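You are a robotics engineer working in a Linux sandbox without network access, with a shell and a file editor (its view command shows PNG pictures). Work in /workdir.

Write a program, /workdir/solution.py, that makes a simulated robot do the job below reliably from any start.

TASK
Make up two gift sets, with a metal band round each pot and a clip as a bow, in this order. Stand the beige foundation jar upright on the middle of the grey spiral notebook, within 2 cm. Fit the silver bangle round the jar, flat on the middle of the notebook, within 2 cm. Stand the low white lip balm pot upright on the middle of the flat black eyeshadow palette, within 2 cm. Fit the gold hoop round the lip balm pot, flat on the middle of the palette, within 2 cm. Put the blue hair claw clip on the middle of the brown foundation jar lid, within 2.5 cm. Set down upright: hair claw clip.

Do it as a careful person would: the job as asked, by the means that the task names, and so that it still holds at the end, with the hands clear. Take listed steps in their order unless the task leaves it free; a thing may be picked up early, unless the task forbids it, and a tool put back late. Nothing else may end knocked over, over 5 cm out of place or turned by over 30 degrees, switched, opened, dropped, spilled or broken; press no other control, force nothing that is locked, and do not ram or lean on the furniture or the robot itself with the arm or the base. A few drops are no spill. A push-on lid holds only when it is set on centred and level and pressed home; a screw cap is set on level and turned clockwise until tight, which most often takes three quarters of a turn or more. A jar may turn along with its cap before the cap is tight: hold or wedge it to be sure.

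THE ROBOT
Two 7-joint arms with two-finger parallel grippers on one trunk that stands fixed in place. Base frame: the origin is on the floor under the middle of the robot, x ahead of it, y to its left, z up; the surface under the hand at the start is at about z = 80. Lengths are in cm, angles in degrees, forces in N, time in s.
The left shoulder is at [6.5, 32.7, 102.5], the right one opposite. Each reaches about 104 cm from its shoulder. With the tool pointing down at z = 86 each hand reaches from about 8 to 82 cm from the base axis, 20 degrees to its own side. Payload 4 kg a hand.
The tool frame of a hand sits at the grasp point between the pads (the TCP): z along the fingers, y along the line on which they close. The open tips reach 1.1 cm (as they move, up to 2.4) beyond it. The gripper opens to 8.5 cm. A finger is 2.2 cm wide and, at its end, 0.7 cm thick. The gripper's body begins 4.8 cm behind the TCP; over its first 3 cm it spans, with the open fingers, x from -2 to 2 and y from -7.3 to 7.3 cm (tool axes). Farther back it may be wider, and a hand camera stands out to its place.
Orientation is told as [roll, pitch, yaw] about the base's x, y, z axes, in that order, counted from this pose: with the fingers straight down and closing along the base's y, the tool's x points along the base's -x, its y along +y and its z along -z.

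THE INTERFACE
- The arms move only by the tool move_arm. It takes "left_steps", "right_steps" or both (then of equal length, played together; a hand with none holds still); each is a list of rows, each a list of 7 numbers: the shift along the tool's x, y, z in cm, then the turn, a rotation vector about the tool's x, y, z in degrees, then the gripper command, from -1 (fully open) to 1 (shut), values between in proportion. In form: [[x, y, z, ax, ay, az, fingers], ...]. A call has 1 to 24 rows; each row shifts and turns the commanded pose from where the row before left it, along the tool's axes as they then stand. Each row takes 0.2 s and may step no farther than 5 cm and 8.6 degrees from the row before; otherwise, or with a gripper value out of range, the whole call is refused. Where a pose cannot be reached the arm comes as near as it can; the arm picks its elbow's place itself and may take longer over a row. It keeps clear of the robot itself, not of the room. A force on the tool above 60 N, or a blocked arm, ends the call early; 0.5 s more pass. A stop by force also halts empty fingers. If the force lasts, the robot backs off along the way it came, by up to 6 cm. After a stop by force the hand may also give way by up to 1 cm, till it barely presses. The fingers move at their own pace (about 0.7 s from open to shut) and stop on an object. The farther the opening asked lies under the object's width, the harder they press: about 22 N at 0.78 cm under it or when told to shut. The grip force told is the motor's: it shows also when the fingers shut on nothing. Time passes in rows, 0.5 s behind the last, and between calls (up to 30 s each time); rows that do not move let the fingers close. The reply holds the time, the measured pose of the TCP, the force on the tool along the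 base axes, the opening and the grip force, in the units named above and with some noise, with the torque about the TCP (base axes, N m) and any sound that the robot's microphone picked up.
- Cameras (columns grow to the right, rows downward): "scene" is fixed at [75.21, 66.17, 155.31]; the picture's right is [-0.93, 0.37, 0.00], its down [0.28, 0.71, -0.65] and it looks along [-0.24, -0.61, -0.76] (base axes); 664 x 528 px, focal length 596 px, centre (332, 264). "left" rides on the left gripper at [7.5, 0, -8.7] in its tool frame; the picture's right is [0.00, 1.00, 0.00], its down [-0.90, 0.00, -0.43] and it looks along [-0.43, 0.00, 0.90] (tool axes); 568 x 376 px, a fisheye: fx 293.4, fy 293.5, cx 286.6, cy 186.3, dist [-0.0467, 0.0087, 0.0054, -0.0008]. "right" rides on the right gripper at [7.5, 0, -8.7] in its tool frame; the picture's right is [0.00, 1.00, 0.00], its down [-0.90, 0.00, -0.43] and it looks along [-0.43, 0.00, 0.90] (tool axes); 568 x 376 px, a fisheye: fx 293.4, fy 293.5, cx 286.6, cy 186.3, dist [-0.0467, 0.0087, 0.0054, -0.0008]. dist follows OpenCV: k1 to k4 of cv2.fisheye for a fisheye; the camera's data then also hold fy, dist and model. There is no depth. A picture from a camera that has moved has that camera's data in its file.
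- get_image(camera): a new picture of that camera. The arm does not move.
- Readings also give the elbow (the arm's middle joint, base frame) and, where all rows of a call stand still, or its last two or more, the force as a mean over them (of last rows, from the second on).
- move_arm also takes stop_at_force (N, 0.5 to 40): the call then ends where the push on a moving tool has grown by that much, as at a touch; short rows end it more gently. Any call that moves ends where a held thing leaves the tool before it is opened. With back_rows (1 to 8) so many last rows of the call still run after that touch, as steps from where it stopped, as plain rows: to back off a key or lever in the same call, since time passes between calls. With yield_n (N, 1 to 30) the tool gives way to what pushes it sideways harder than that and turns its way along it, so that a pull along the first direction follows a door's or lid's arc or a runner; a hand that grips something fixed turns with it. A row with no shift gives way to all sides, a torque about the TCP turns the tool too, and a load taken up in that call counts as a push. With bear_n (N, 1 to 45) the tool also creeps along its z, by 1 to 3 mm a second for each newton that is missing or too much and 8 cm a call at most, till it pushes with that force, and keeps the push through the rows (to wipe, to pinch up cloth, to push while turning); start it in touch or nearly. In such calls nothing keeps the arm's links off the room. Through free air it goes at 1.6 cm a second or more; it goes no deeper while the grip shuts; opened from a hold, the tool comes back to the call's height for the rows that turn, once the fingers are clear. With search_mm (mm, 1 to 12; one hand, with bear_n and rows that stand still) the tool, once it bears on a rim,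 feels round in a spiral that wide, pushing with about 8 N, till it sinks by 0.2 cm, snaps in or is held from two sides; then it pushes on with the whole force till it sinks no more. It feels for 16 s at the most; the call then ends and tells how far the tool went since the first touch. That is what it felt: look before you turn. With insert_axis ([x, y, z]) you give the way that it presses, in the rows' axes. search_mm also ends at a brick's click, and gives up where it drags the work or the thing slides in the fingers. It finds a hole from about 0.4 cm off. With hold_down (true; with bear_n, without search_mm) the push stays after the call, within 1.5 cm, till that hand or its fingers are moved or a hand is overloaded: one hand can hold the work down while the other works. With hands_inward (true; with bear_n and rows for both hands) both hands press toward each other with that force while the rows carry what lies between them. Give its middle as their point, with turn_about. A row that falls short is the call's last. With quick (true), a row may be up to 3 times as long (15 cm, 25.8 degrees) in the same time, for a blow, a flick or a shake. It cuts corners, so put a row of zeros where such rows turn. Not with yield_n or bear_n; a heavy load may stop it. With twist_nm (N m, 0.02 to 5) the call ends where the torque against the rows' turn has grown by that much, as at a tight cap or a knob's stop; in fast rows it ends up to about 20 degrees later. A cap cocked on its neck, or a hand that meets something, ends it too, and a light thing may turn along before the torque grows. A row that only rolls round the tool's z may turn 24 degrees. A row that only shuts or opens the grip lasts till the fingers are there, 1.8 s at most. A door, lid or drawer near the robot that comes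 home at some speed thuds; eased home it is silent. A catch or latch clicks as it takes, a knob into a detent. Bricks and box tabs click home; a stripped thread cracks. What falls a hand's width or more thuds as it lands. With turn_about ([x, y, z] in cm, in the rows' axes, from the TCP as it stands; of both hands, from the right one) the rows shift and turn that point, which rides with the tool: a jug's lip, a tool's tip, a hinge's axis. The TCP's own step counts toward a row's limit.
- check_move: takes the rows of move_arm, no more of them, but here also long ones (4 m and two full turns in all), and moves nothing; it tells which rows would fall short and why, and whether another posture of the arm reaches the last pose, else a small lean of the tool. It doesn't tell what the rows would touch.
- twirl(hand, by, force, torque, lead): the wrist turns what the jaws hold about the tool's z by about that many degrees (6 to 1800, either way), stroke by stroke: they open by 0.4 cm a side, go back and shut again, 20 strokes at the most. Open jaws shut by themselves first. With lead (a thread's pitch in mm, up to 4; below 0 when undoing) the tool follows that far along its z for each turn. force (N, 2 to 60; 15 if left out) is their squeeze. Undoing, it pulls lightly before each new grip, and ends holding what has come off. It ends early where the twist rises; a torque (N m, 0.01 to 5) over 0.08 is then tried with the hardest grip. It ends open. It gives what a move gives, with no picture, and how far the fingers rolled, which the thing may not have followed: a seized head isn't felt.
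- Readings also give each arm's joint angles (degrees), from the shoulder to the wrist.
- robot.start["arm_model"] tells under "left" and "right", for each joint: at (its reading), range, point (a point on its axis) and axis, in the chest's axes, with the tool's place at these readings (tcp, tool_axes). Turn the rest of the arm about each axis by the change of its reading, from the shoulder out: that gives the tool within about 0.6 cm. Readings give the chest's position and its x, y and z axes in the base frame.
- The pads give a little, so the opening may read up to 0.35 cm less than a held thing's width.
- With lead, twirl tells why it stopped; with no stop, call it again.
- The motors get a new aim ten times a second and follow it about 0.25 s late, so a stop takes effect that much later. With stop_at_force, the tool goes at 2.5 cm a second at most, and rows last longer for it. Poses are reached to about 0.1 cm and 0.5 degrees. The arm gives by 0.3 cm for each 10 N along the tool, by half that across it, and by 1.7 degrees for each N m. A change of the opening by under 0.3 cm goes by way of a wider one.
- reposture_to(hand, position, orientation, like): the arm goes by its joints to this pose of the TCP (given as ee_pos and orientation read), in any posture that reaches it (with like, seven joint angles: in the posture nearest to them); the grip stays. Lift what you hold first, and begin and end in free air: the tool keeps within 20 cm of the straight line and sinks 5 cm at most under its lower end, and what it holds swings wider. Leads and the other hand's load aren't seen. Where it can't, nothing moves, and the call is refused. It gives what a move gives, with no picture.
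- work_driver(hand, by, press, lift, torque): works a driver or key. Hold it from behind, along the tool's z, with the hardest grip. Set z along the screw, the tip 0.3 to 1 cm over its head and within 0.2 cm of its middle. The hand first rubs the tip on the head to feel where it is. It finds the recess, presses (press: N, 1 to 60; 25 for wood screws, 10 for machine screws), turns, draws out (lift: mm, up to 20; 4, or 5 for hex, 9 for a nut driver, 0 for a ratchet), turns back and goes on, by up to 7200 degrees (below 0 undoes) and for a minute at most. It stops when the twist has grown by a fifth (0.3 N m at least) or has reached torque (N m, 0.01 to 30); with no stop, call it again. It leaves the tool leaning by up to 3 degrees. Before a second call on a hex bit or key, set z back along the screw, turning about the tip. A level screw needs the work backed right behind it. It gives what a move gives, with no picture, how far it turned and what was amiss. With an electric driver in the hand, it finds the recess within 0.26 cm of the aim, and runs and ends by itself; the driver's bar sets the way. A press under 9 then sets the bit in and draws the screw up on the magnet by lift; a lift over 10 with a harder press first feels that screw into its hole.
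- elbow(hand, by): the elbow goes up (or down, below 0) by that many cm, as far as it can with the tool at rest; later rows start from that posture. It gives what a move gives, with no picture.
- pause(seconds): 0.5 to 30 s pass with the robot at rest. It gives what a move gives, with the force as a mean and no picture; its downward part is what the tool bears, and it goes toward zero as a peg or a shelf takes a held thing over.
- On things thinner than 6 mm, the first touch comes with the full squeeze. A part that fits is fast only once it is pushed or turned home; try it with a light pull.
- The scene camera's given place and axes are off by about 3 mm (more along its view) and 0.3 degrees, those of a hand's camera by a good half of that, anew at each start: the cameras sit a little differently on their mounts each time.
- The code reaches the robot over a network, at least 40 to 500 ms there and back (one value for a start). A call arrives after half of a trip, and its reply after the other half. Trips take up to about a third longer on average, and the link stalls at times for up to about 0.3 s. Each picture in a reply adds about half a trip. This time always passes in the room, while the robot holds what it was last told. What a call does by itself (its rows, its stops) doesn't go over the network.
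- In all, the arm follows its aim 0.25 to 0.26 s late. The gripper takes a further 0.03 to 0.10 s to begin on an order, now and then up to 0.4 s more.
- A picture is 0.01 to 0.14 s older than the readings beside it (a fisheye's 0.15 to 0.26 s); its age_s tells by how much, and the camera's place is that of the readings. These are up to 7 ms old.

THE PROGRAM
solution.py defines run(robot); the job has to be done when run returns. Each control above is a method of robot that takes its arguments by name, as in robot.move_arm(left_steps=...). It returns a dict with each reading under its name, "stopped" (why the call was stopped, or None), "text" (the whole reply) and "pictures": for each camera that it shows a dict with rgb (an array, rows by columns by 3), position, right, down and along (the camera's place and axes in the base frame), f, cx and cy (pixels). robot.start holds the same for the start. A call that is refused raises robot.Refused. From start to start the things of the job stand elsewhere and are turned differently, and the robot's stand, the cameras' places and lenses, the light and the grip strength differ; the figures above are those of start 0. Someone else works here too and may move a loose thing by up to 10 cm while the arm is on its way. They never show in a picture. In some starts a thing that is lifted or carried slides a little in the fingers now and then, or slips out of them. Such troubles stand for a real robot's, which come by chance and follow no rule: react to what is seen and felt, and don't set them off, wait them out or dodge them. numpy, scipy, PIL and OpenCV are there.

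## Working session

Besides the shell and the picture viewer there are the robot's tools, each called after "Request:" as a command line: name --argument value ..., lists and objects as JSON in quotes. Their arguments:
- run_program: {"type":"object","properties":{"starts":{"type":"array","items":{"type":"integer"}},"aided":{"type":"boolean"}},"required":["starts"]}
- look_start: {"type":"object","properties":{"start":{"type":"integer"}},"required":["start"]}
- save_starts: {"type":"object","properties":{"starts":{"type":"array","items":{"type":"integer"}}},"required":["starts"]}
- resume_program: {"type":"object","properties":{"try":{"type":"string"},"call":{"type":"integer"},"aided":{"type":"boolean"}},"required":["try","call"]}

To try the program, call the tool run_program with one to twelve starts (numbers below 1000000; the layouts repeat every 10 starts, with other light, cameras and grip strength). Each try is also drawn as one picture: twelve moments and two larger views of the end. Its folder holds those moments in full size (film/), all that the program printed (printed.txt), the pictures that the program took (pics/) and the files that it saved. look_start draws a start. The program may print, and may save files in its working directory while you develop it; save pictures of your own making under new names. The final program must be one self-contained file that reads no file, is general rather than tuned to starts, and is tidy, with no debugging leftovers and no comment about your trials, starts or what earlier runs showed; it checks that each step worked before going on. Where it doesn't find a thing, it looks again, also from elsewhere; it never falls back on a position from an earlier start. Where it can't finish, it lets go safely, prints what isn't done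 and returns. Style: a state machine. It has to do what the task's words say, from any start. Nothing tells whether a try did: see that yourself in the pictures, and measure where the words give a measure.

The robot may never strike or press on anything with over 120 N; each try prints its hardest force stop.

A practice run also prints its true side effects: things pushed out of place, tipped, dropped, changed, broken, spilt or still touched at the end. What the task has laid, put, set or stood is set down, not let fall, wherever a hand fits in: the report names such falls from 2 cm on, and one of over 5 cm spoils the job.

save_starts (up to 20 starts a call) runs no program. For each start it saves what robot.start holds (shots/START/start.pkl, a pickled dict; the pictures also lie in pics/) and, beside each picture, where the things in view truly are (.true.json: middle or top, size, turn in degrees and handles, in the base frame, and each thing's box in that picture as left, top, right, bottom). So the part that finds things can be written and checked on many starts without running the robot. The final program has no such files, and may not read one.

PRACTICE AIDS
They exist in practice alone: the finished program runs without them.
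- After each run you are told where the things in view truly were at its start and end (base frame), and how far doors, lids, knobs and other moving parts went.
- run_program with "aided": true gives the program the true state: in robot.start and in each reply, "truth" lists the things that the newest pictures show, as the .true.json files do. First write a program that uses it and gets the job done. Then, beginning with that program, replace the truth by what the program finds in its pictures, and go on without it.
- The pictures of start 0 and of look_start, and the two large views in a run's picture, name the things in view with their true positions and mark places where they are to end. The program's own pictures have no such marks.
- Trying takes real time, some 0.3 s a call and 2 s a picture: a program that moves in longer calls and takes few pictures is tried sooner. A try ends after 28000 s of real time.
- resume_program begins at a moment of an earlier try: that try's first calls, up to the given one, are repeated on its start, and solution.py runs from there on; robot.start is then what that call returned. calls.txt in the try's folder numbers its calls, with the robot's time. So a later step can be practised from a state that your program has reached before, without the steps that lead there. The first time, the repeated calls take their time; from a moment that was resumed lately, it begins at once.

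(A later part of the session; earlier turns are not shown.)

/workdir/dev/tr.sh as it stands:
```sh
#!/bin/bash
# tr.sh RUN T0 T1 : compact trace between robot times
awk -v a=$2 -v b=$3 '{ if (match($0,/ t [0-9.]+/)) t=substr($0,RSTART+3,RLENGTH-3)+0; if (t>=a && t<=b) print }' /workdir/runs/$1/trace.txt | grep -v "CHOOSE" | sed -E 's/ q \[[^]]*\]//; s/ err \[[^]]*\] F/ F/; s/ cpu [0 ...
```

Request:
run_program --starts '[100,101,102,103,104,105,106,107,108,109]' --aided false

```text
start 100: the program ran to its end; ended at 441 s after 238 calls; force stops 0; side effects: none; picture: runs/022_start100/film.png
truly, at the start (base frame, cm): foundation jar middle [73.5, 33.9, 82.8], turned -120.0 degrees; spiral notebook middle [48.5, -1.7, 80.7], turned -135.0 degrees; bangle middle [63.3, 7.4, 80.2], turned -65.0 degrees; lip balm pot middle [71.6, 29.3, 81.1], turned -125.0 degrees; eyeshadow palette middle [54.9, 15.9, 80.4], turned 67.0 degrees; hoop earring middle [72.7, 2.1, 80.2], turned -64.0 degrees; hair claw clip middle [66.6, 16.6, 81.6], turned -125.0 degrees; foundation jar lid middle [73.5, 33.9, 84.7], turned -120.0 degrees; notebook cover middle [49.2, -1.8, 81.0], turned to -0.0 degrees (shut 0.0, open 180.0); perfume bottle cap middle [67.2, 24.4, 85.9], turned -120.0 degrees; hair cream tube middle [75.7, 24.4, 96.7], turned -117.0 degrees; perfume bottle middle [67.2, 24.4, 83.1], turned -120.0 degrees; lip balm pot lid middle [71.6, 29.3, 82.1], turned -125.0 degrees; eyeshadow palette lid middle [55.0, 15.9, 81.3], turned to -0.0 degrees (shut 0.0, open 120.0); hair claw clip middle [68.9, 20.0, 81.2], turned -147.0 degrees; cologne bottle cap middle [81.9, 27.2, 90.2], turned -115.0 degrees
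truly, at the end (base frame, cm): foundation jar middle [49.0, -2.2, 83.9], turned -169.0 degrees; spiral notebook middle [48.5, -1.7, 80.7], turned -135.0 degrees; bangle middle [48.9, -2.3, 81.3], turned -64.0 degrees; lip balm pot middle [55.0, 15.9, 82.6], turned -129.0 degrees; eyeshadow palette middle [54.9, 15.9, 80.4], turned 67.0 degrees; hoop earring middle [55.0, 15.9, 81.7], turned -59.0 degrees; hair claw clip middle [49.3, -1.8, 88.7], turned 166.0 degrees; foundation jar lid middle [49.0, -2.2, 85.8], turned -169.0 degrees; lip balm pot lid middle [55.0, 15.9, 83.6], turned -129.0 degrees; eyeshadow palette lid middle [55.0, 15.9, 81.3], turned to -0.0 degrees (shut 0.0, open 120.0); perfume bottle cap middle [67.2, 24.4, 85.9], turned -120.0 degrees; perfume bottle middle [67.2, 24.4, 83.1], turned -120.0 degrees; hair cream tube middle [75.7, 24.4, 96.7], turned -117.0 degrees; hair claw jaw middle [49.0, -3.0, 88.5], turned to -0.0 degrees (shut 0.0, open 50.0); hair claw clip middle [68.9, 20.0, 81.2], turned -147.0 degrees; hair claw jaw middle [69.4, 19.1, 80.9], turned to -0.0 degrees (shut 0.0, open 50.0)
truly, parts that move: notebook cover turns from 0 (shut) to 180 (open) degrees: -0 at the start, -0 to -0 on the way, -0 at the end; eyeshadow palette lid turns from 0 (shut) to 120 (open) degrees: -0 at the start, -0 to -0 on the way, -0 at the end; hair claw jaw turns from 0 (shut) to 50 (open) degrees: -0 at the start, -0 to -0 on the way, -0 at the end; hair claw jaw turns from 0 (shut) to 50 (open) degrees: -0 at the start, -0 to -0 on the way, -0 at the end; hair claw jaw turns from 0 (shut) to 50 (open) degrees: -0 at the start, -0 to -0 on the way, -0 at the end; hair claw jaw turns from 0 (shut) to 50 (open) degrees: -0 at the start,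 -0 to -0 on the way, -0 at the end; hair claw jaw turns from 0 (shut) to 50 (open) degrees: -0 at the start, -0 to -0 on the way, -0 at the end; trinket box lid turns from 0 (shut) to 110 (open) degrees: 21.8 at the start, 21.8 to 21.8 on the way, 21.8 at the end
[bangle 137s] Setback in CARRY: stopped in row 3 (left hand): the held thing left the tool; the commanded pose is now the measured one
[hoop 303s] Setback in CARRY: stopped in row 14 (left hand): the held thing left the tool; the commanded pose is now the measured one
[clip 441s] Both gift sets are made up.

start 101: the program ran to its end; ended at 313 s after 168 calls; force stops 0; side effects: none; picture: runs/022_start101/film.png
truly, at the start (base frame, cm): foundation jar middle [77.0, 37.4, 82.8], turned -120.0 degrees; spiral notebook middle [54.4, 1.8, 80.7], turned -139.0 degrees; bangle middle [82.3, 0.7, 80.2], turned 25.0 degrees; lip balm pot middle [75.1, 32.8, 81.1], turned -125.0 degrees; eyeshadow palette middle [59.0, 21.6, 80.4], turned -135.0 degrees; hoop earring middle [74.8, 9.9, 80.2], turned -29.0 degrees; hair claw clip middle [70.1, 20.2, 81.6], turned -125.0 degrees; foundation jar lid middle [77.0, 37.4, 84.7], turned -120.0 degrees; perfume bottle cap middle [70.7, 28.0, 85.9], turned -120.0 degrees; eyeshadow palette lid middle [59.0, 21.6, 81.3], turned to -0.0 degrees (shut 0.0, open 120.0); hair cream tube middle [79.2, 27.9, 96.7], turned -117.0 degrees; perfume bottle middle [70.7, 28.0, 83.1], turned -120.0 degrees; lip balm pot lid middle [75.1, 32.8, 82.1], turned -125.0 degrees; notebook cover middle [55.1, 1.6, 81.0], turned to -0.0 degrees (shut 0.0, open 180.0); hair claw clip middle [72.4, 23.6, 81.2], turned -147.0 degrees; hair claw jaw middle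 [71.1, 19.4, 81.4], turned to -0.0 degrees (shut 0.0, open 50.0)
truly, at the end (base frame, cm): foundation jar middle [55.1, 1.5, 83.9], turned -172.0 degrees; spiral notebook middle [54.4, 1.8, 80.7], turned -139.0 degrees; bangle middle [55.0, 1.7, 81.3], turned 7.0 degrees; lip balm pot middle [59.1, 21.8, 82.6], turned -127.0 degrees; eyeshadow palette middle [59.0, 21.6, 80.4], turned -135.0 degrees; hoop earring middle [59.0, 21.9, 81.7], turned -31.0 degrees; hair claw clip middle [55.0, 2.2, 88.7], turned 173.0 degrees; foundation jar lid middle [55.1, 1.5, 85.8], turned -172.0 degrees; lip balm pot lid middle [59.1, 21.8, 83.6], turned -127.0 degrees; eyeshadow palette lid middle [59.0, 21.6, 81.3], turned to -0.0 degrees (shut 0.0, open 120.0); perfume bottle cap middle [70.7, 28.0, 85.9], turned -120.0 degrees; hair claw jaw middle [54.8, 1.0, 88.5], turned to -0.0 degrees (shut 0.0, open 50.0); perfume bottle middle [70.7, 28.0, 83.1], turned -120.0 degrees; hair cream tube middle [79.2, 27.9, 96.7], turned -117.0 degrees; hair claw clip middle [72.4, 23.6, 81.2], turned -147.0 degrees; notebook cover middle [55.1, 1.6, 81.0], turned to -0.0 degrees (shut 0.0, open 180.0)
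truly, parts that move: eyeshadow palette lid turns from 0 (shut) to 120 (open) degrees: -0 at the start, -0 to -0 on the way, -0 at the end; notebook cover turns from 0 (shut) to 180 (open) degrees: -0 at the start, -0 to -0 on the way, -0 at the end; hair claw jaw turns from 0 (shut) to 50 (open) degrees: -0 at the start, -0 to -0 on the way, -0 at the end; hair claw jaw turns from 0 (shut) to 50 (open) degrees: -0 at the start, -0 to -0 on the way, -0 at the end; hair claw jaw turns from 0 (shut) to 50 (open) degrees: -0 at the start, -0 to -0 on the way, -0 at the end; hair claw jaw turns from 0 (shut) to 50 (open) degrees: -0 at the start, -0 to -0 on the way, -0 at the end; hair claw jaw turns from 0 (shut) to 50 (open) degrees: -0 at the start, -0 to -0 on the way, -0 at the end; trinket box lid turns from 0 (shut) to 110 (open) degrees: 21.8 at the start, 21.8 to 21.8 on the way, 21.8 at the end
[clip 313s] Both gift sets are made up.

start 102: the program ran to its end; ended at 350 s after 197 calls; force stops 0; side effects: none; picture: runs/022_start102/film.png
truly, at the start (base frame, cm): foundation jar middle [77.0, 30.3, 82.8], turned -120.0 degrees; spiral notebook middle [52.0, -5.2, 80.7], turned -135.0 degrees; bangle middle [71.0, 3.4, 80.2], turned 124.0 degrees; eyeshadow palette middle [57.6, 9.8, 80.4], turned -46.0 degrees; hoop earring middle [80.5, -0.9, 80.2], turned 22.0 degrees; hair claw clip middle [70.1, 13.1, 81.6], turned -125.0 degrees; foundation jar lid middle [77.0, 30.3, 84.7], turned -120.0 degrees; notebook cover middle [52.7, -5.3, 81.0], turned to -0.0 degrees (shut 0.0, open 180.0); eyeshadow palette lid middle [57.6, 9.8, 81.3], turned to -0.0 degrees (shut 0.0, open 120.0); hair claw jaw middle [71.1, 12.3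, 81.4], turned to -0.0 degrees (shut 0.0, open 50.0); hair claw jaw middle [76.8, 10.8, 81.0], turned to -0.0 degrees (shut 0.0, open 50.0); hair claw clip middle [76.3, 11.7, 81.3], turned -150.0 degrees; hair claw jaw middle [73.0, 15.6, 80.9], turned to -0.0 degrees (shut 0.0, open 50.0); lipstick cap middle [77.3, 15.5, 85.0], turned -115.0 degrees; hair claw clip middle [72.4, 16.5, 81.2], turned -147.0 degrees; perfume bottle cap middle [70.7, 20.9, 85.9], turned -120.0 degrees
truly, at the end (base frame, cm): foundation jar middle [52.7, -5.3, 83.9], turned -104.0 degrees; spiral notebook middle [52.0, -5.2, 80.7], turned -135.0 degrees; bangle middle [52.8, -5.2, 81.3], turned 122.0 degrees; lip balm pot middle [57.5, 9.7, 82.6], turned -123.0 degrees; eyeshadow palette middle [57.6, 9.8, 80.4], turned -46.0 degrees; hoop earring middle [57.5, 9.8, 81.7], turned 23.0 degrees; hair claw clip middle [52.7, -4.6, 88.7], turned 171.0 degrees; foundation jar lid middle [52.7, -5.3, 85.8], turned -104.0 degrees; lip balm pot lid middle [57.5, 9.7, 83.6], turned -123.0 degrees; eyeshadow palette lid middle [57.6, 9.8, 81.3], turned to -0.0 degrees (shut 0.0, open 120.0); perfume bottle cap middle [70.7, 20.9, 85.9], turned -120.0 degrees; hair claw jaw middle [52.5, -5.8, 88.5], turned to -0.0 degrees (shut 0.0, open 50.0); perfume bottle middle [70.7, 20.9, 83.1], turned -120.0 degrees; hair cream tube middle [79.2, 20.8, 96.7], turned -117.0 degrees; hair claw clip middle [72.4, 16.5, 81.2], turned -147.0 degrees; notebook cover middle [52.7, -5.3, 81.0], turned to -0.0 degrees (shut 0.0, open 180.0)
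truly, parts that move: notebook cover turns from 0 (shut) to 180 (open) degrees: -0 at the start, -0 to -0 on the way, -0 at the end; eyeshadow palette lid turns from 0 (shut) to 120 (open) degrees: -0 at the start, -0 to -0 on the way, -0 at the end; hair claw jaw turns from 0 (shut) to 50 (open) degrees: -0 at the start, -0 to -0 on the way, -0 at the end; hair claw jaw turns from 0 (shut) to 50 (open) degrees: -0 at the start, -0 to -0 on the way, -0 at the end; hair claw jaw turns from 0 (shut) to 50 (open) degrees: -0 at the start, -0 to -0 on the way, -0 at the end; hair claw jaw turns from 0 (shut) to 50 (open) degrees: -0 at the start, -0 to -0 on the way, -0 at the end; hair claw jaw turns from 0 (shut) to 50 (open) degrees: -0 at the start, -0 to -0 on the way, -0 at the end; trinket box lid turns from 0 (shut) to 110 (open) degrees: 21.8 at the start, 21.8 to 21.8 on the way, 21.8 at the end
[pot 166s] Setback in GRIP: the fingers met something beside the lip balm pot
[hoop 240s] Setback in APPROACH: the hoop is no longer where it was
[clip 350s] Both gift sets are made up.

start 103: the program ran to its end; ended at 429 s after 205 calls; force stops 0; side effects: none; picture: runs/022_start103/film.png
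truly, at the start (base frame, cm): foundation jar middle [73.5, 33.9, 82.8], turned -120.0 degrees; spiral notebook middle [54.3, -7.5, 80.7], turned 48.0 degrees; bangle middle [60.5, 8.9, 80.2], turned 22.0 degrees; lip balm pot middle [71.6, 29.3, 81.1], turned -125.0 degrees; eyeshadow palette middle [55.5, 18.0, 80.4], turned -135.0 degrees; hoop earring middle [74.5, -0.4, 80.2], turned 15.0 degrees; hair claw clip middle [66.6, 16.6, 81.6], turned -125.0 degrees; foundation jar lid middle [73.5, 33.9, 84.7], turned -120.0 degrees; notebook cover middle [53.6, -7.4, 81.0], turned to -0.0 degrees (shut 0.0, open 180.0); perfume bottle cap middle [67.2, 24.4, 85.9], turned -120.0 degrees; eyeshadow palette lid middle [55.5, 18.0, 81.3], turned to -0.0 degrees (shut 0.0, open 120.0); hair cream tube middle [75.7, 24.4, 96.7], turned -117.0 degrees; perfume bottle middle [67.2, 24.4, 83.1], turned -120.0 degrees; lip balm pot lid middle [71.6, 29.3, 82.1], turned -125.0 degrees; hair claw clip middle [68.9, 20.0, 81.2], turned -147.0 degrees; hair claw jaw middle [67.6, 15.8, 81.4], turned to -0.0 degrees (shut 0.0, open 50.0)
truly, at the end (base frame, cm): foundation jar middle [53.1, -7.4, 83.9], turned -165.0 degrees; spiral notebook middle [54.3, -7.5, 80.7], turned 48.0 degrees; bangle middle [53.2, -7.5, 81.3], turned 23.0 degrees; lip balm pot middle [55.5, 18.1, 82.6], turned -131.0 degrees; eyeshadow palette middle [55.5, 18.0, 80.4], turned -135.0 degrees; hoop earring middle [55.5, 18.1, 81.7], turned 19.0 degrees; hair claw clip middle [53.1, -6.7, 88.7], turned 165.0 degrees; foundation jar lid middle [53.1, -7.4, 85.8], turned -165.0 degrees; lip balm pot lid middle [55.5, 18.1, 83.6], turned -131.0 degrees; eyeshadow palette lid middle [55.5, 18.0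, 81.3], turned to -0.0 degrees (shut 0.0, open 120.0); perfume bottle cap middle [67.2, 24.4, 85.9], turned -120.0 degrees; perfume bottle middle [67.2, 24.4, 83.1], turned -120.0 degrees; hair cream tube middle [75.7, 24.4, 96.7], turned -117.0 degrees; hair claw jaw middle [52.7, -7.9, 88.5], turned to -0.0 degrees (shut 0.0, open 50.0); hair claw clip middle [68.9, 20.0, 81.2], turned -147.0 degrees; hair claw jaw middle [69.4, 19.1, 80.9], turned to -0.0 degrees (shut 0.0, open 50.0)
truly, parts that move: notebook cover turns from 0 (shut) to 180 (open) degrees: -0 at the start, -0 to -0 on the way, -0 at the end; eyeshadow palette lid turns from 0 (shut) to 120 (open) degrees: -0 at the start, -0 to -0 on the way, -0 at the end; hair claw jaw turns from 0 (shut) to 50 (open) degrees: -0 at the start, -0 to -0 on the way, -0 at the end; hair claw jaw turns from 0 (shut) to 50 (open) degrees: -0 at the start, -0 to -0 on the way, -0 at the end; hair claw jaw turns from 0 (shut) to 50 (open) degrees: -0 at the start, -0 to -0 on the way, -0 at the end; hair claw jaw turns from 0 (shut) to 50 (open) degrees: -0 at the start, -0 to -0 on the way, -0 at the end; hair claw jaw turns from 0 (shut) to 50 (open) degrees: -0 at the start, -0 to -0 on the way, -0 at the end; trinket box lid turns from 0 (shut) to 110 (open) degrees: 21.8 at the start, 21.8 to 21.8 on the way, 21.8 at the end
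[bangle 145s] Setback in APPROACH: the bangle is no longer where it was
[hoop 297s] Setback in CARRY: stopped in row 9 (left hand): the held thing left the tool; the commanded pose is now the measured one
[clip 429s] Both gift sets are made up.

start 104: the program ran to its end; ended at 321 s after 167 calls; force stops 0; side effects: none; picture: runs/022_start104/film.png
truly, at the start (base frame, cm): foundation jar middle [77.0, 30.3, 82.8], turned -120.0 degrees; spiral notebook middle [61.4, -14.3, 80.7], turned 132.0 degrees; bangle middle [65.8, 5.0, 80.2], turned -135.0 degrees; lip balm pot middle [75.1, 25.7, 81.1], turned -125.0 degrees; eyeshadow palette middle [61.1, 13.4, 80.4], turned -139.0 degrees; hoop earring middle [78.7, -1.8, 80.2], turned -32.0 degrees; hair claw clip middle [70.1, 13.1, 81.6], turned -125.0 degrees; foundation jar lid middle [77.0, 30.3, 84.7], turned -120.0 degrees; eyeshadow palette lid middle [61.1, 13.5, 81.3], turned to -0.0 degrees (shut 0.0, open 120.0); notebook cover middle [61.2, -15.0, 81.0], turned to -0.0 degrees (shut 0.0, open 180.0); perfume bottle cap middle [70.7, 20.9, 85.9], turned -120.0 degrees; perfume bottle middle [70.7, 20.9, 83.1], turned -120.0 degrees; hair cream tube middle [79.2, 20.8, 96.7], turned -117.0 degrees; lip balm pot lid middle [75.1, 25.7, 82.1], turned -125.0 degrees; hair claw clip middle [72.4, 16.5, 81.2], turned -147.0 degrees; hair claw jaw middle [71.1, 12.3, 81.4], turned to -0.0 degrees (shut 0.0, open 50.0)
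truly, at the end (base frame, cm): foundation jar middle [60.9, -15.4, 83.9], turned -121.0 degrees; spiral notebook middle [61.4, -14.3, 80.7], turned 132.0 degrees; bangle middle [60.9, -15.4, 81.3], turned -137.0 degrees; lip balm pot middle [61.2, 13.5, 82.6], turned -124.0 degrees; eyeshadow palette middle [61.1, 13.4, 80.4], turned -139.0 degrees; hoop earring middle [61.2, 13.6, 81.7], turned -4.0 degrees; hair claw clip middle [60.8, -14.7, 88.7], turned 164.0 degrees; foundation jar lid middle [60.9, -15.4, 85.8], turned -121.0 degrees; lip balm pot lid middle [61.2, 13.5, 83.6], turned -124.0 degrees; eyeshadow palette lid middle [61.1, 13.5, 81.3], turned to -0.0 degrees (shut 0.0, open 120.0); perfume bottle cap middle [70.7, 20.9, 85.9], turned -120.0 degrees; hair claw jaw middle [60.4, -16.0, 88.5], turned to -0.0 degrees (shut 0.0, open 50.0); perfume bottle middle [70.7, 20.9, 83.1], turned -120.0 degrees; hair cream tube middle [79.2, 20.8, 96.7], turned -117.0 degrees; hair claw clip middle [72.4, 16.5, 81.2], turned -147.0 degrees; hair claw jaw middle [73.0, 15.6, 80.9], turned to -0.0 degrees (shut 0.0, open 50.0)
truly, parts that move: eyeshadow palette lid turns from 0 (shut) to 120 (open) degrees: -0 at the start, -0 to -0 on the way, -0 at the end; notebook cover turns from 0 (shut) to 180 (open) degrees: -0 at the start, -0 to -0 on the way, -0 at the end; hair claw jaw turns from 0 (shut) to 50 (open) degrees: -0 at the start, -0 to -0 on the way, -0 at the end; hair claw jaw turns from 0 (shut) to 50 (open) degrees: -0 at the start, -0 to -0 on the way, -0 at the end; hair claw jaw turns from 0 (shut) to 50 (open) degrees: -0 at the start, -0 to -0 on the way, -0 at the end; hair claw jaw turns from 0 (shut) to 50 (open) degrees: -0 at the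 start, -0 to -0 on the way, -0 at the end; trinket box lid turns from 0 (shut) to 110 (open) degrees: 21.8 at the start, 21.8 to 21.8 on the way, 21.8 at the end; hair claw jaw turns from 0 (shut) to 50 (open) degrees: -0 at the start, -0 to -0 on the way, -0 at the end
[clip 320s] Both gift sets are made up.

start 105: the program ran to its end; ended at 339 s after 160 calls; force stops 0; side effects: none; picture: runs/022_start105/film.png
truly, at the start (base frame, cm): foundation jar middle [73.5, 33.9, 82.8], turned -120.0 degrees; spiral notebook middle [48.5, -1.7, 80.7], turned -135.0 degrees; bangle middle [60.6, 7.4, 80.2], turned 61.0 degrees; lip balm pot middle [71.6, 29.3, 81.1], turned -125.0 degrees; eyeshadow palette middle [55.5, 18.0, 80.4], turned -135.0 degrees; hoop earring middle [74.6, -4.9, 80.2], turned -166.0 degrees; hair claw clip middle [66.5, 16.6, 81.6], turned -125.0 degrees; foundation jar lid middle [73.5, 33.9, 84.7], turned -120.0 degrees; notebook cover middle [49.2, -1.8, 81.0], turned to -0.0 degrees (shut 0.0, open 180.0); eyeshadow palette lid middle [55.5, 18.1, 81.3], turned to -0.0 degrees (shut 0.0, open 120.0); perfume bottle cap middle [67.2, 24.4, 85.9], turned -120.0 degrees; hair cream tube middle [75.7, 24.4, 96.7], turned -117.0 degrees; perfume bottle middle [67.2, 24.4, 83.1], turned -120.0 degrees; lip balm pot lid middle [71.6, 29.3, 82.1], turned -125.0 degrees; hair claw clip middle [68.9, 20.1, 81.2], turned -147.0 degrees; hair claw jaw middle [67.6, 15.9, 81.4], turned to -0.0 degrees (shut 0.0, open 50.0)
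truly, at the end (base frame, cm): foundation jar middle [49.5, -2.0, 83.9], turned -104.0 degrees; spiral notebook middle [48.5, -1.7, 80.7], turned -135.0 degrees; bangle middle [49.5, -2.0, 81.3], turned 61.0 degrees; lip balm pot middle [55.7, 17.9, 82.6], turned -126.0 degrees; eyeshadow palette middle [55.5, 18.0, 80.4], turned -135.0 degrees; hoop earring middle [55.7, 17.8, 81.7], turned 167.0 degrees; hair claw clip middle [49.6, -1.6, 88.7], turned 172.0 degrees; foundation jar lid middle [49.5, -2.0, 85.8], turned -104.0 degrees; lip balm pot lid middle [55.7, 17.9, 83.6], turned -126.0 degrees; eyeshadow palette lid middle [55.5, 18.1, 81.3], turned to -0.0 degrees (shut 0.0, open 120.0); perfume bottle cap middle [67.2, 24.4, 85.9], turned -120.0 degrees; perfume bottle middle [67.2, 24.4, 83.1], turned -120.0 degrees; hair cream tube middle [75.7, 24.4, 96.7], turned -117.0 degrees; hair claw jaw middle [49.4, -2.8, 88.5], turned to -0.0 degrees (shut 0.0, open 50.0); hair claw clip middle [68.9, 20.1, 81.2], turned -147.0 degrees; hair claw jaw middle [69.4, 19.2, 80.9], turned to -0.0 degrees (shut 0.0, open 50.0)
truly, parts that move: notebook cover turns from 0 (shut) to 180 (open) degrees: -0 at the start, -0 to -0 on the way, -0 at the end; eyeshadow palette lid turns from 0 (shut) to 120 (open) degrees: -0 at the start, -0 to -0 on the way, -0 at the end; hair claw jaw turns from 0 (shut) to 50 (open) degrees: -0 at the start, -0 to -0 on the way, -0 at the end; hair claw jaw turns from 0 (shut) to 50 (open) degrees: -0 at the start, -0 to -0 on the way, -0 at the end; hair claw jaw turns from 0 (shut) to 50 (open) degrees: -0 at the start, -0 to -0 on the way, -0 at the end; hair claw jaw turns from 0 (shut) to 50 (open) degrees: -0 at the start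, -0 to -0 on the way, -0 at the end; hair claw jaw turns from 0 (shut) to 50 (open) degrees: -0 at the start, -0 to -0 on the way, -0 at the end; trinket box lid turns from 0 (shut) to 110 (open) degrees: 21.8 at the start, 21.8 to 21.8 on the way, 21.8 at the end
[clip 339s] Both gift sets are made up.

start 106: the program ran to its end; ended at 336 s after 165 calls; force stops 0; side effects: none; picture: runs/022_start106/film.png
truly, at the start (base frame, cm): foundation jar middle [69.9, 37.4, 82.8], turned -120.0 degrees; spiral notebook middle [54.1, -8.6, 80.7], turned 50.0 degrees; bangle middle [64.3, 10.1, 80.2], turned -8.0 degrees; lip balm pot middle [68.0, 32.8, 81.1], turned -125.0 degrees; eyeshadow palette middle [51.8, 18.7, 80.4], turned -49.0 degrees; hoop earring middle [74.5, 0.6, 80.2], turned 141.0 degrees; hair claw clip middle [63.0, 20.2, 81.6], turned -125.0 degrees; foundation jar lid middle [69.9, 37.4, 84.7], turned -120.0 degrees; notebook cover middle [53.3, -8.5, 81.0], turned to -0.0 degrees (shut 0.0, open 180.0); perfume bottle cap middle [63.6, 28.0, 85.9], turned -120.0 degrees; eyeshadow palette lid middle [51.7, 18.7, 81.3], turned to -0.0 degrees (shut 0.0, open 120.0); hair cream tube middle [72.1, 27.9, 96.7], turned -117.0 degrees; perfume bottle middle [63.6, 28.0, 83.1], turned -120.0 degrees; lip balm pot lid middle [68.0, 32.8, 82.1], turned -125.0 degrees; hair claw clip middle [65.4, 23.6, 81.2], turned -147.0 degrees; hair claw jaw middle [64.0, 19.4, 81.4], turned to -0.0 degrees (shut 0.0, open 50.0)
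truly, at the end (base frame, cm): foundation jar middle [53.3, -8.4, 83.9], turned -166.0 degrees; spiral notebook middle [54.1, -8.6, 80.7], turned 50.0 degrees; bangle middle [53.3, -8.4, 81.3], turned -7.0 degrees; lip balm pot middle [51.8, 18.6, 82.6], turned -128.0 degrees; eyeshadow palette middle [51.8, 18.7, 80.4], turned -49.0 degrees; hoop earring middle [51.6, 18.5, 81.7], turned 139.0 degrees; hair claw clip middle [53.4, -7.8, 88.7], turned 165.0 degrees; foundation jar lid middle [53.3, -8.4, 85.8], turned -166.0 degrees; lip balm pot lid middle [51.8, 18.6, 83.6], turned -128.0 degrees; eyeshadow palette lid middle [51.7, 18.7, 81.3], turned to -0.0 degrees (shut 0.0, open 120.0); perfume bottle cap middle [63.6, 28.0, 85.9], turned -120.0 degrees; hair cream tube middle [72.1, 27.9, 96.7], turned -117.0 degrees; perfume bottle middle [63.6, 28.0, 83.1], turned -120.0 degrees; hair claw clip middle [65.4, 23.6, 81.2], turned -147.0 degrees; hair claw jaw middle [65.9, 22.7, 80.9], turned to -0.0 degrees (shut 0.0, open 50.0); hair claw jaw middle [53.1, -9.1, 88.5], turned to -0.0 degrees (shut 0.0, open 50.0)
truly, parts that move: notebook cover turns from 0 (shut) to 180 (open) degrees: -0 at the start, -0 to -0 on the way, -0 at the end; eyeshadow palette lid turns from 0 (shut) to 120 (open) degrees: -0 at the start, -0 to -0 on the way, -0 at the end; hair claw jaw turns from 0 (shut) to 50 (open) degrees: -0 at the start, -0 to -0 on the way, -0 at the end; hair claw jaw turns from 0 (shut) to 50 (open) degrees: -0 at the start, -0 to -0 on the way, -0 at the end; hair claw jaw turns from 0 (shut) to 50 (open) degrees: -0 at the start, -0 to -0 on the way, -0 at the end; hair claw jaw turns from 0 (shut) to 50 (open) degrees: -0 at the start, -0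 to -0 on the way, -0 at the end; hair claw jaw turns from 0 (shut) to 50 (open) degrees: -0 at the start, -0 to -0 on the way, -0 at the end; trinket box lid turns from 0 (shut) to 110 (open) degrees: 21.8 at the start, 21.8 to 21.8 on the way, 21.8 at the end
[clip 336s] Both gift sets are made up.

start 107: the program ran to its end; ended at 407 s after 211 calls; force stops 0; side effects: none; picture: runs/022_start107/film.png
truly, at the start (base frame, cm): foundation jar middle [77.0, 37.4, 82.8], turned -120.0 degrees; spiral notebook middle [52.0, 1.9, 80.7], turned -135.0 degrees; bangle middle [76.9, -2.6, 80.2], turned 167.0 degrees; lip balm pot middle [75.1, 32.8, 81.1], turned -125.0 degrees; eyeshadow palette middle [59.3, 19.8, 80.4], turned 35.0 degrees; hoop earring middle [66.5, 12.5, 80.2], turned 96.0 degrees; hair claw clip middle [70.1, 20.2, 81.6], turned -125.0 degrees; foundation jar lid middle [77.0, 37.4, 84.7], turned -120.0 degrees; perfume bottle cap middle [70.7, 28.0, 85.9], turned -120.0 degrees; notebook cover middle [52.7, 1.7, 81.0], turned to -0.0 degrees (shut 0.0, open 180.0); eyeshadow palette lid middle [59.3, 19.8, 81.3], turned to -0.0 degrees (shut 0.0, open 120.0); perfume bottle middle [70.7, 28.0, 83.1], turned -120.0 degrees; hair cream tube middle [79.2, 27.9, 96.7], turned -117.0 degrees; lip balm pot lid middle [75.1, 32.8, 82.1], turned -125.0 degrees; hair claw jaw middle [73.0, 22.7, 80.9], turned to -0.0 degrees (shut 0.0, open 50.0); hair claw jaw middle [71.1, 19.4, 81.4], turned to -0.0 degrees (shut 0.0, open 50.0)
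truly, at the end (base frame, cm): foundation jar middle [52.7, 1.5, 83.9], turned -168.0 degrees; spiral notebook middle [52.0, 1.9, 80.7], turned -135.0 degrees; bangle middle [52.6, 1.6, 81.3], turned 166.0 degrees; lip balm pot middle [59.6, 19.9, 82.6], turned -123.0 degrees; eyeshadow palette middle [59.3, 19.8, 80.4], turned 35.0 degrees; hoop earring middle [59.5, 19.9, 81.7], turned 92.0 degrees; hair claw clip middle [52.7, 2.3, 88.7], turned 166.0 degrees; foundation jar lid middle [52.7, 1.5, 85.8], turned -168.0 degrees; lip balm pot lid middle [59.6, 19.9, 83.6], turned -123.0 degrees; eyeshadow palette lid middle [59.3, 19.8, 81.3], turned to -0.0 degrees (shut 0.0, open 120.0); perfume bottle cap middle [70.7, 28.0, 85.9], turned -120.0 degrees; hair claw jaw middle [52.4, 1.0, 88.5], turned to -0.0 degrees (shut 0.0, open 50.0); perfume bottle middle [70.7, 28.0, 83.1], turned -120.0 degrees; hair cream tube middle [79.2, 27.9, 96.7], turned -117.0 degrees; notebook cover middle [52.7, 1.7, 81.0], turned to -0.0 degrees (shut 0.0, open 180.0); hair claw clip middle [72.4, 23.6, 81.2], turned -147.0 degrees
truly, parts that move: notebook cover turns from 0 (shut) to 180 (open) degrees: -0 at the start, -0 to -0 on the way, -0 at the end; eyeshadow palette lid turns from 0 (shut) to 120 (open) degrees: -0 at the start, -0 to -0 on the way, -0 at the end; hair claw jaw turns from 0 (shut) to 50 (open) degrees: -0 at the start, -0 to -0 on the way, -0 at the end; hair claw jaw turns from 0 (shut) to 50 (open) degrees: -0 at the start, -0 to -0 on the way, -0 at the end; hair claw jaw turns from 0 (shut) to 50 (open) degrees: -0 at the start, -0 to -0 on the way, -0 at the end; hair claw jaw turns from 0 (shut) to 50 (open) degrees: -0 at the start, -0 to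 -0 on the way, -0 at the end; trinket box lid turns from 0 (shut) to 110 (open) degrees: 21.8 at the start, 21.8 to 21.8 on the way, 21.8 at the end; hair claw jaw turns from 0 (shut) to 50 (open) degrees: -0 at the start, -0 to -0 on the way, -0 at the end
[bangle 131s] Setback in GRIP: the fingers missed the bangle
[bangle 171s] Setback in GRIP: the arm falls short of its goal
[clip 406s] Both gift sets are made up.

start 108: the program ran to its end; ended at 306 s after 174 calls; force stops 0; side effects: none; picture: runs/022_start108/film.png
truly, at the start (base frame, cm): foundation jar middle [73.5, 33.9, 82.8], turned -120.0 degrees; spiral notebook middle [48.5, -1.7, 80.7], turned -135.0 degrees; bangle middle [69.7, -7.1, 80.2], turned -26.0 degrees; lip balm pot middle [71.6, 29.3, 81.1], turned -125.0 degrees; eyeshadow palette middle [55.5, 18.0, 80.4], turned -135.0 degrees; hoop earring middle [77.3, -0.8, 80.2], turned -175.0 degrees; hair claw clip middle [66.5, 16.6, 81.6], turned -125.0 degrees; foundation jar lid middle [73.5, 33.9, 84.7], turned -120.0 degrees; notebook cover middle [49.2, -1.8, 81.0], turned to -0.0 degrees (shut 0.0, open 180.0); eyeshadow palette lid middle [55.5, 18.1, 81.3], turned to -0.0 degrees (shut 0.0, open 120.0); perfume bottle cap middle [67.2, 24.4, 85.9], turned -120.0 degrees; perfume bottle middle [67.2, 24.4, 83.1], turned -120.0 degrees; hair cream tube middle [75.7, 24.4, 96.7], turned -117.0 degrees; lip balm pot lid middle [71.6, 29.3, 82.1], turned -125.0 degrees; hair claw clip middle [68.9, 20.1, 81.2], turned -147.0 degrees; hair claw jaw middle [67.6, 15.9, 81.4], turned to -0.0 degrees (shut 0.0, open 50.0)
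truly, at the end (base frame, cm): foundation jar middle [49.2, -2.2, 83.9], turned -169.0 degrees; spiral notebook middle [48.5, -1.7, 80.7], turned -135.0 degrees; bangle middle [49.3, -2.2, 81.3], turned -25.0 degrees; lip balm pot middle [55.6, 18.0, 82.6], turned -126.0 degrees; eyeshadow palette middle [55.5, 18.0, 80.4], turned -135.0 degrees; hoop earring middle [55.7, 18.0, 81.7], turned -140.0 degrees; hair claw clip middle [49.3, -1.6, 88.7], turned 166.0 degrees; foundation jar lid middle [49.2, -2.2, 85.8], turned -169.0 degrees; lip balm pot lid middle [55.6, 18.0, 83.6], turned -126.0 degrees; eyeshadow palette lid middle [55.5, 18.1, 81.3], turned to -0.0 degrees (shut 0.0, open 120.0); perfume bottle cap middle [67.2, 24.4, 85.9], turned -120.0 degrees; perfume bottle middle [67.2, 24.4, 83.1], turned -120.0 degrees; hair cream tube middle [75.7, 24.4, 96.7], turned -117.0 degrees; hair claw jaw middle [48.9, -2.8, 88.5], turned to -0.0 degrees (shut 0.0, open 50.0); hair claw clip middle [68.9, 20.1, 81.2], turned -147.0 degrees; hair claw jaw middle [69.4, 19.2, 80.9], turned to -0.0 degrees (shut 0.0, open 50.0)
truly, parts that move: notebook cover turns from 0 (shut) to 180 (open) degrees: -0 at the start, -0 to -0 on the way, -0 at the end; eyeshadow palette lid turns from 0 (shut) to 120 (open) degrees: -0 at the start, -0 to -0 on the way, -0 at the end; hair claw jaw turns from 0 (shut) to 50 (open) degrees: -0 at the start, -0 to -0 on the way, -0 at the end; hair claw jaw turns from 0 (shut) to 50 (open) degrees: -0 at the start, -0 to -0 on the way, -0 at the end; hair claw jaw turns from 0 (shut) to 50 (open) degrees: -0 at the start, -0 to -0 on the way, -0 at the end; hair claw jaw turns from 0 (shut) to 50 (open) degrees: -0 at the start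, -0 to -0 on the way, -0 at the end; hair claw jaw turns from 0 (shut) to 50 (open) degrees: -0 at the start, -0 to -0 on the way, -0 at the end; trinket box lid turns from 0 (shut) to 110 (open) degrees: 21.8 at the start, 21.8 to 21.8 on the way, 21.8 at the end
[clip 306s] Both gift sets are made up.

start 109: the program ran to its end; ended at 316 s after 177 calls; force stops 0; side effects: none; picture: runs/022_start109/film.png
truly, at the start (base frame, cm): foundation jar middle [73.5, 33.9, 82.8], turned -120.0 degrees; spiral notebook middle [56.8, -9.9, 80.7], turned 131.0 degrees; bangle middle [66.7, 5.4, 80.2], turned 53.0 degrees; lip balm pot middle [71.6, 29.3, 81.1], turned -125.0 degrees; eyeshadow palette middle [55.5, 18.0, 80.4], turned -135.0 degrees; hoop earring middle [75.6, -2.6, 80.2], turned 5.0 degrees; hair claw clip middle [66.6, 16.6, 81.6], turned -125.0 degrees; foundation jar lid middle [73.5, 33.9, 84.7], turned -120.0 degrees; notebook cover middle [56.6, -10.6, 81.0], turned to -0.0 degrees (shut 0.0, open 180.0); eyeshadow palette lid middle [55.5, 18.0, 81.3], turned to -0.0 degrees (shut 0.0, open 120.0)
truly, at the end (base frame, cm): foundation jar middle [56.6, -10.7, 83.9], turned -162.0 degrees; spiral notebook middle [56.8, -9.9, 80.7], turned 131.0 degrees; bangle middle [56.6, -10.6, 81.3], turned 55.0 degrees; lip balm pot middle [55.6, 18.0, 82.6], turned -125.0 degrees; eyeshadow palette middle [55.5, 18.0, 80.4], turned -135.0 degrees; hoop earring middle [55.6, 17.9, 81.7], turned -9.0 degrees; hair claw clip middle [56.4, -9.8, 88.7], turned 164.0 degrees; foundation jar lid middle [56.6, -10.7, 85.8], turned -162.0 degrees; lip balm pot lid middle [55.6, 18.0, 83.6], turned -125.0 degrees; eyeshadow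 palette lid middle [55.5, 18.0, 81.3], turned to -0.0 degrees (shut 0.0, open 120.0); perfume bottle cap middle [67.2, 24.4, 85.9], turned -120.0 degrees; perfume bottle middle [67.2, 24.4, 83.1], turned -120.0 degrees; hair cream tube middle [75.7, 24.4, 96.7], turned -117.0 degrees; hair claw jaw middle [56.0, -11.0, 88.5], turned to -0.0 degrees (shut 0.0, open 50.0); hair claw clip middle [68.9, 20.0, 81.2], turned -147.0 degrees; hair claw jaw middle [69.4, 19.1, 80.9], turned to -0.0 degrees (shut 0.0, open 50.0)
truly, parts that move: notebook cover turns from 0 (shut) to 180 (open) degrees: -0 at the start, -0 to -0 on the way, -0 at the end; eyeshadow palette lid turns from 0 (shut) to 120 (open) degrees: -0 at the start, -0 to -0 on the way, -0 at the end; hair claw jaw turns from 0 (shut) to 50 (open) degrees: -0 at the start, -0 to -0 on the way, -0 at the end; hair claw jaw turns from 0 (shut) to 50 (open) degrees: -0 at the start, -0 to -0 on the way, -0 at the end; hair claw jaw turns from 0 (shut) to 50 (open) degrees: -0 at the start, -0 to -0 on the way, -0 at the end; hair claw jaw turns from 0 (shut) to 50 (open) degrees: -0 at the start, -0 to -0 on the way, -0 at the end; hair claw jaw turns from 0 (shut) to 50 (open) degrees: -0 at the start, -0 to -0 on the way, -0 at the end; trinket box lid turns from 0 (shut) to 110 (open) degrees: 21.8 at the start, 21.8 to 21.8 on the way, 21.8 at the end
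[clip 316s] Both gift sets are made up.
```

```bash
cd /workdir/dev; ./tr.sh 022_start102 150 200 150 | head -34; echo; awk '{ if (match($0,/ t [0-9.]+/)) t=substr($0,RSTART+3,RLENGTH-3)+0; if (t>=115 && t<=212) print }' ../runs/022_start107/trace.txt | grep -v CHOOSE | sed -E 's/ cpu [0-9]+//; s/\{.stop_at_force.: 3\}/s3/; s/stopped in row ([0-9]+) .left hand.:/STOP\1/' | cut -c1-175
```

```text
  mv 20  t 153.7 [68.0, 26.58, 93.68] h-5 t15 F [0.6, -0.3, -0.3] w 5.61 0.0  
  pic 16
  see lip balm pot OK 0.37 [74.12, 25.69, 80.0] yaw 0 lean 0 
== APPROACH lip balm pot t 154.8
  grasp lip balm pot [74.12, 26.35, 82.74] h-90 t38 cost 2.25 yaw 0
  mv 12  t 159.8 [74.11, 26.32, 91.06] h-90 t38 F [0.7, 1.1, 0.3] w 5.61 0.1  
  mv 3  t 160.9 [74.18, 26.31, 86.47] h-90 t38 F [0.3, -0.1, 0.5] w 5.61 0.2  
  pic 17
== GRIP lip balm pot t 163.6
  mv 1  t 164.6 [74.2, 26.27, 85.69] h-90 t38 F [0.4, -0.7, -0.1] w 5.61 0.0  
  mv 6 s3 t 166.0 [74.23, 26.31, 84.78] h-90 t38 F [-0.8, 0.4, 0.4] w 5.61 0.1 STOP4 the force on the tool changed by as much as was asked; the comman
!! Setback in GRIP: the fingers met something beside the lip balm pot
== RECOVER lip balm pot t 166.0
  mv 7  t 169.0 [74.22, 26.3, 91.92] h-90 t38 F [0.6, 0.5, -0.3] w 5.61 0.0  
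== FIND lip balm pot t 169.0
  mv 9  t 172.9 [70.01, 28.68, 92.64] h-36 t30 F [-0.8, -0.6, -0.6] w 5.61 0.1  
  pic 18
  mv 14  t 178.9 [66.28, 14.76, 95.26] h-51 t-0 F [-0.9, 0.3, -0.1] w 5.61 0.0  
  pic 19
  mv 24  t 187.3 [65.88, 42.34, 94.14] h-24 t36 F [0.6, 0.9, 0.2] w 5.61 0.1  
  mv 1  t 188.2 [65.56, 42.87, 94.07] h-21 t40 F [0.5, 0.1, 0.7] w 5.61 0.1  
  mv 1  t 188.9 [65.55, 42.86, 92.45] h-21 t40 F [0.0, 1.0, 0.1] w 5.61 0.1  
  pic 20
  see lip balm pot OK 0.47 [74.87, 26.14, 80.0] yaw 0 lean 0 
== APPROACH lip balm pot t 190.0
  grasp lip balm pot [74.7, 26.78, 82.74] h-75 t38 cost 1.46 yaw 0
  mv 14  t 195.5 [74.69, 26.73, 92.06] h-75 t38 F [0.3, -0.5, -0.7] w 5.61 0.0  
  mv 3  t 196.6 [74.72, 26.71, 86.36] h-75 t38 F [-0.8, -0.9, 0.7] w 5.61 0.0  
  pic 21
  see lip balm pot OK 0.43 [74.82, 26.09, 80.0] yaw 0 lean 0 
== GRIP lip balm pot t 197.7
  mv 1  t 198.7 [74.59, 26.7, 85.63] h-75 t38 F [-0.2, -0.9, 0.2] w 5.61 0.2  

  mv 16  t 119.5 [73.76, 1.96, 93.85] h-57 t30 err [-0.03, -0.05, -0.03] q [21, 49, 9, 58, -33, 54, 56] F [0.2, 0.3, 0.7] w 8.51 0.0  
  mv 1  t 120.3 [73.82, 2.07, 92.82] h-57 t30 err [0.03, 0.06, 0.1] q [21, 50, 9, 59, -34, 52, 57] F [0.9, 0.6, 0.9] w 8.51 0.1  
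  pic 12
  see bangle OK 0.47 [76.67, -2.19, 80.0] yaw 0 lean 0 
== APPROACH bangle t 121.5
  grasp bangle [76.53, -2.05, 81.52] h-43 t35 cost 0.78 yaw 302
  mv 4  t 124.0 [76.43, -1.97, 87.6] h-43 t35 err [-0.1, 0.08, -0.04] q [27, 54, 12, 64, -39, 35, 47] F [-0.9, -1.0, 0.5] w 8.51 0.0  
  mv 2  t 125.0 [76.38, -2.06, 84.55] h-43 t35 err [-0.15, -0.01, 0.03] q [26, 56, 10, 65, -40, 32, 50] F [0.0, 0.3, 1.1] w 8.51 0.1  
  pic 13
  see bangle OK 0.34 [76.42, -1.89, 80.0] yaw 302 lean 0 
== GRIP bangle t 126.1
  mv 2  t 127.6 [76.15, -1.77, 82.98] h-41 t35 err [-0.12, -0.02, -0.04] q [27, 57, 10, 67, -41, 28, 49] F [-0.3, 0.0, -0.8] w 8.51 0.1  
  mv 4 s3 t 129.3 [76.23, -1.81, 81.49] h-41 t35 err [0.0, 0.0, 0.0] q [26, 58, 9, 67, -41, 27, 50] F [0.0, -0.2, 1.3] w 8.51 0.0 STOP4 the force on the tool changed by as muc
  mv 1  t 131.2 [76.28, -1.82, 82.29] h-41 t35 err [0.05, -0.01, 0.8] q [26, 57, 9, 67, -41, 27, 50] F [-2.4, 1.7, 8.3] w 6.8 27.5  
!! Setback in GRIP: the fingers missed the bangle
== RECOVER bangle t 131.2
  mv 1  t 134.4 [76.33, -1.73, 82.71] h-41 t35 err [0.04, 0.09, 0.42] q [26, 57, 9, 67, -41, 28, 50] F [0.3, 0.0, 0.2] w 8.5 0.1  
  mv 8  t 136.7 [76.21, -1.61, 89.81] h-41 t35 err [-0.12, 0.12, -0.9] q [28, 52, 13, 64, -37, 36, 44] F [0.1, -0.6, -0.6] w 8.5 0.0  
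== FIND bangle t 136.7
  mv 1  t 138.4 [76.11, -1.53, 89.6] h-41 t35 err [-0.1, 0.08, -0.81] q [28, 52, 13, 64, -37, 36, 43] F [0.1, -0.3, -0.1] w 8.5 0.1  
  mv 4  t 140.0 [72.41, 1.54, 92.0] h-41 t30 err [-0.15, 0.03, -0.72] q [29, 46, 16, 68, -33, 42, 41] F [-1.3, 0.5, 0.4] w 8.5 0.1  
  pic 14
  mv 8  t 145.2 [61.44, -9.05, 92.09] h-26 t30 err [-0.13, -0.01, -0.63] q [62, 44, 40, 80, -36, 37, 13] F [0.7, -0.6, 0.2] w 8.5 0.0  
  pic 15
  mv 16  t 153.6 [73.09, 14.4, 91.97] h-26 t29 err [-0.0, 0.14, -0.75] q [16, 41, 7, 79, -22, 34, 30] F [0.0, -0.7, -0.6] w 8.5 0.3  
  pic 16
  see bangle OK 0.66 [76.98, -2.85, 80.0] yaw 0 lean 0 
== APPROACH bangle t 154.7
  grasp bangle [76.88, -2.52, 81.54] h-73 t40 cost 0.94 yaw 122
  mv 13  t 167.4 [76.83, -2.52, 85.84] h-73 t40 err [-0.05, -0.0, -0.76] q [7, 66, -21, 46, -20, 50, 70] F [0.2, 0.0, -0.9] w 8.5 0.2  
  mv 2  t 168.5 [76.75, -2.48, 83.81] h-73 t40 err [-0.13, 0.04, -0.73] q [7, 67, -21, 47, -20, 48, 72] F [0.7, -0.4, -1.0] w 8.5 0.0  
  pic 17
  see bangle OK 0.34 [76.83, -2.55, 80.0] yaw 122 lean 0 
== GRIP bangle t 169.6
  mv 2  t 171.1 [76.47, -2.23, 82.3] h-59 t40 err [-0.18, 0.02, -0.74] q [10, 62, -17, 62, -26, 30, 64] F [0.2, -0.5, -0.3] w 8.5 0.0  
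!! Setback in GRIP: the arm falls short of its goal
== RECOVER bangle t 171.1
  mv 7  t 174.2 [76.49, -2.24, 90.17] h-59 t40 err [0.0, 0.0, -0.05] q [11, 56, -14, 59, -24, 38, 58] F [0.0, 0.8, -0.5] w 8.5 0.0  
== FIND bangle t 174.2
  mv 1  t 176.1 [76.46, -2.21, 90.73] h-59 t40 err [-0.03, 0.03, 0.01] q [11, 55, -14, 59, -24, 38, 58] F [0.7, 0.1, 0.6] w 8.5 0.0  
  mv 4  t 177.5 [73.95, 1.85, 92.69] h-57 t30 err [-0.05, 0.1, -0.03] q [14, 51, -6, 58, -18, 50, 49] F [-0.7, -0.8, -0.5] w 8.5 0.0  
  pic 18
  mv 10  t 183.6 [61.82, -9.62, 92.75] h-27 t30 err [-0.12, 0.01, 0.03] q [51, 41, 20, 78, -13, 33, -3] F [-0.9, 0.1, -0.1] w 8.5 0.0  
  pic 19
  mv 16  t 190.7 [73.75, 13.57, 92.89] h-27 t30 err [0.16, -0.05, 0.17] q [16, 41, 6, 77, -20, 34, 28] F [0.3, 0.3, -0.3] w 8.5 0.1  
  pic 20
  see bangle OK 0.68 [77.07, -2.87, 80.0] yaw 0 lean 0 
== APPROACH bangle t 191.8
  grasp bangle [77.0, -2.53, 81.54] h-77 t40 cost 1.43 yaw 268
  mv 14  t 204.6 [77.11, -2.45, 86.7] h-77 t40 err [0.11, 0.08, 0.11] q [7, 68, -23, 40, -17, 56, 72] F [0.7, 0.3, -0.1] w 8.5 0.0  
  mv 2  t 205.8 [77.1, -2.47, 84.51] h-77 t40 err [0.1, 0.06, -0.03] q [7, 69, -23, 41, -17, 54, 73] F [0.5, 0.8, -0.4] w 8.5 0.1  
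  pic 21
  see bangle OK 0.33 [77.07, -2.77, 80.0] yaw 268 lean 0 
== GRIP bangle t 206.9
  mv 2  t 208.6 [76.9, -2.39, 83.02] h-63 t40 err [-0.02, 0.07, -0.02] q [8, 64, -19, 57, -22, 35, 66] F [-0.2, -0.5, 0.1] w 8.5 0.0  
  mv 4 s3 t 210.3 [76.98, -2.4, 81.55] h-63 t40 err [0.0, 0.0, 0.0] q [8, 65, -20, 57, -22, 34, 67] F [0.3, -1.2, -0.1] w 8.5 0.5 STOP4 the force on the tool changed by as muc
  mv 1  t 211.5 [76.97, -2.42, 81.91] h-63 t40 err [-0.01, -0.02, 0.36] q [8, 65, -20, 57, -22, 34, 67] F [-1.8, 0.8, 5.2] w 7.25 28.8  
== CARRY bangle t 211.5
```

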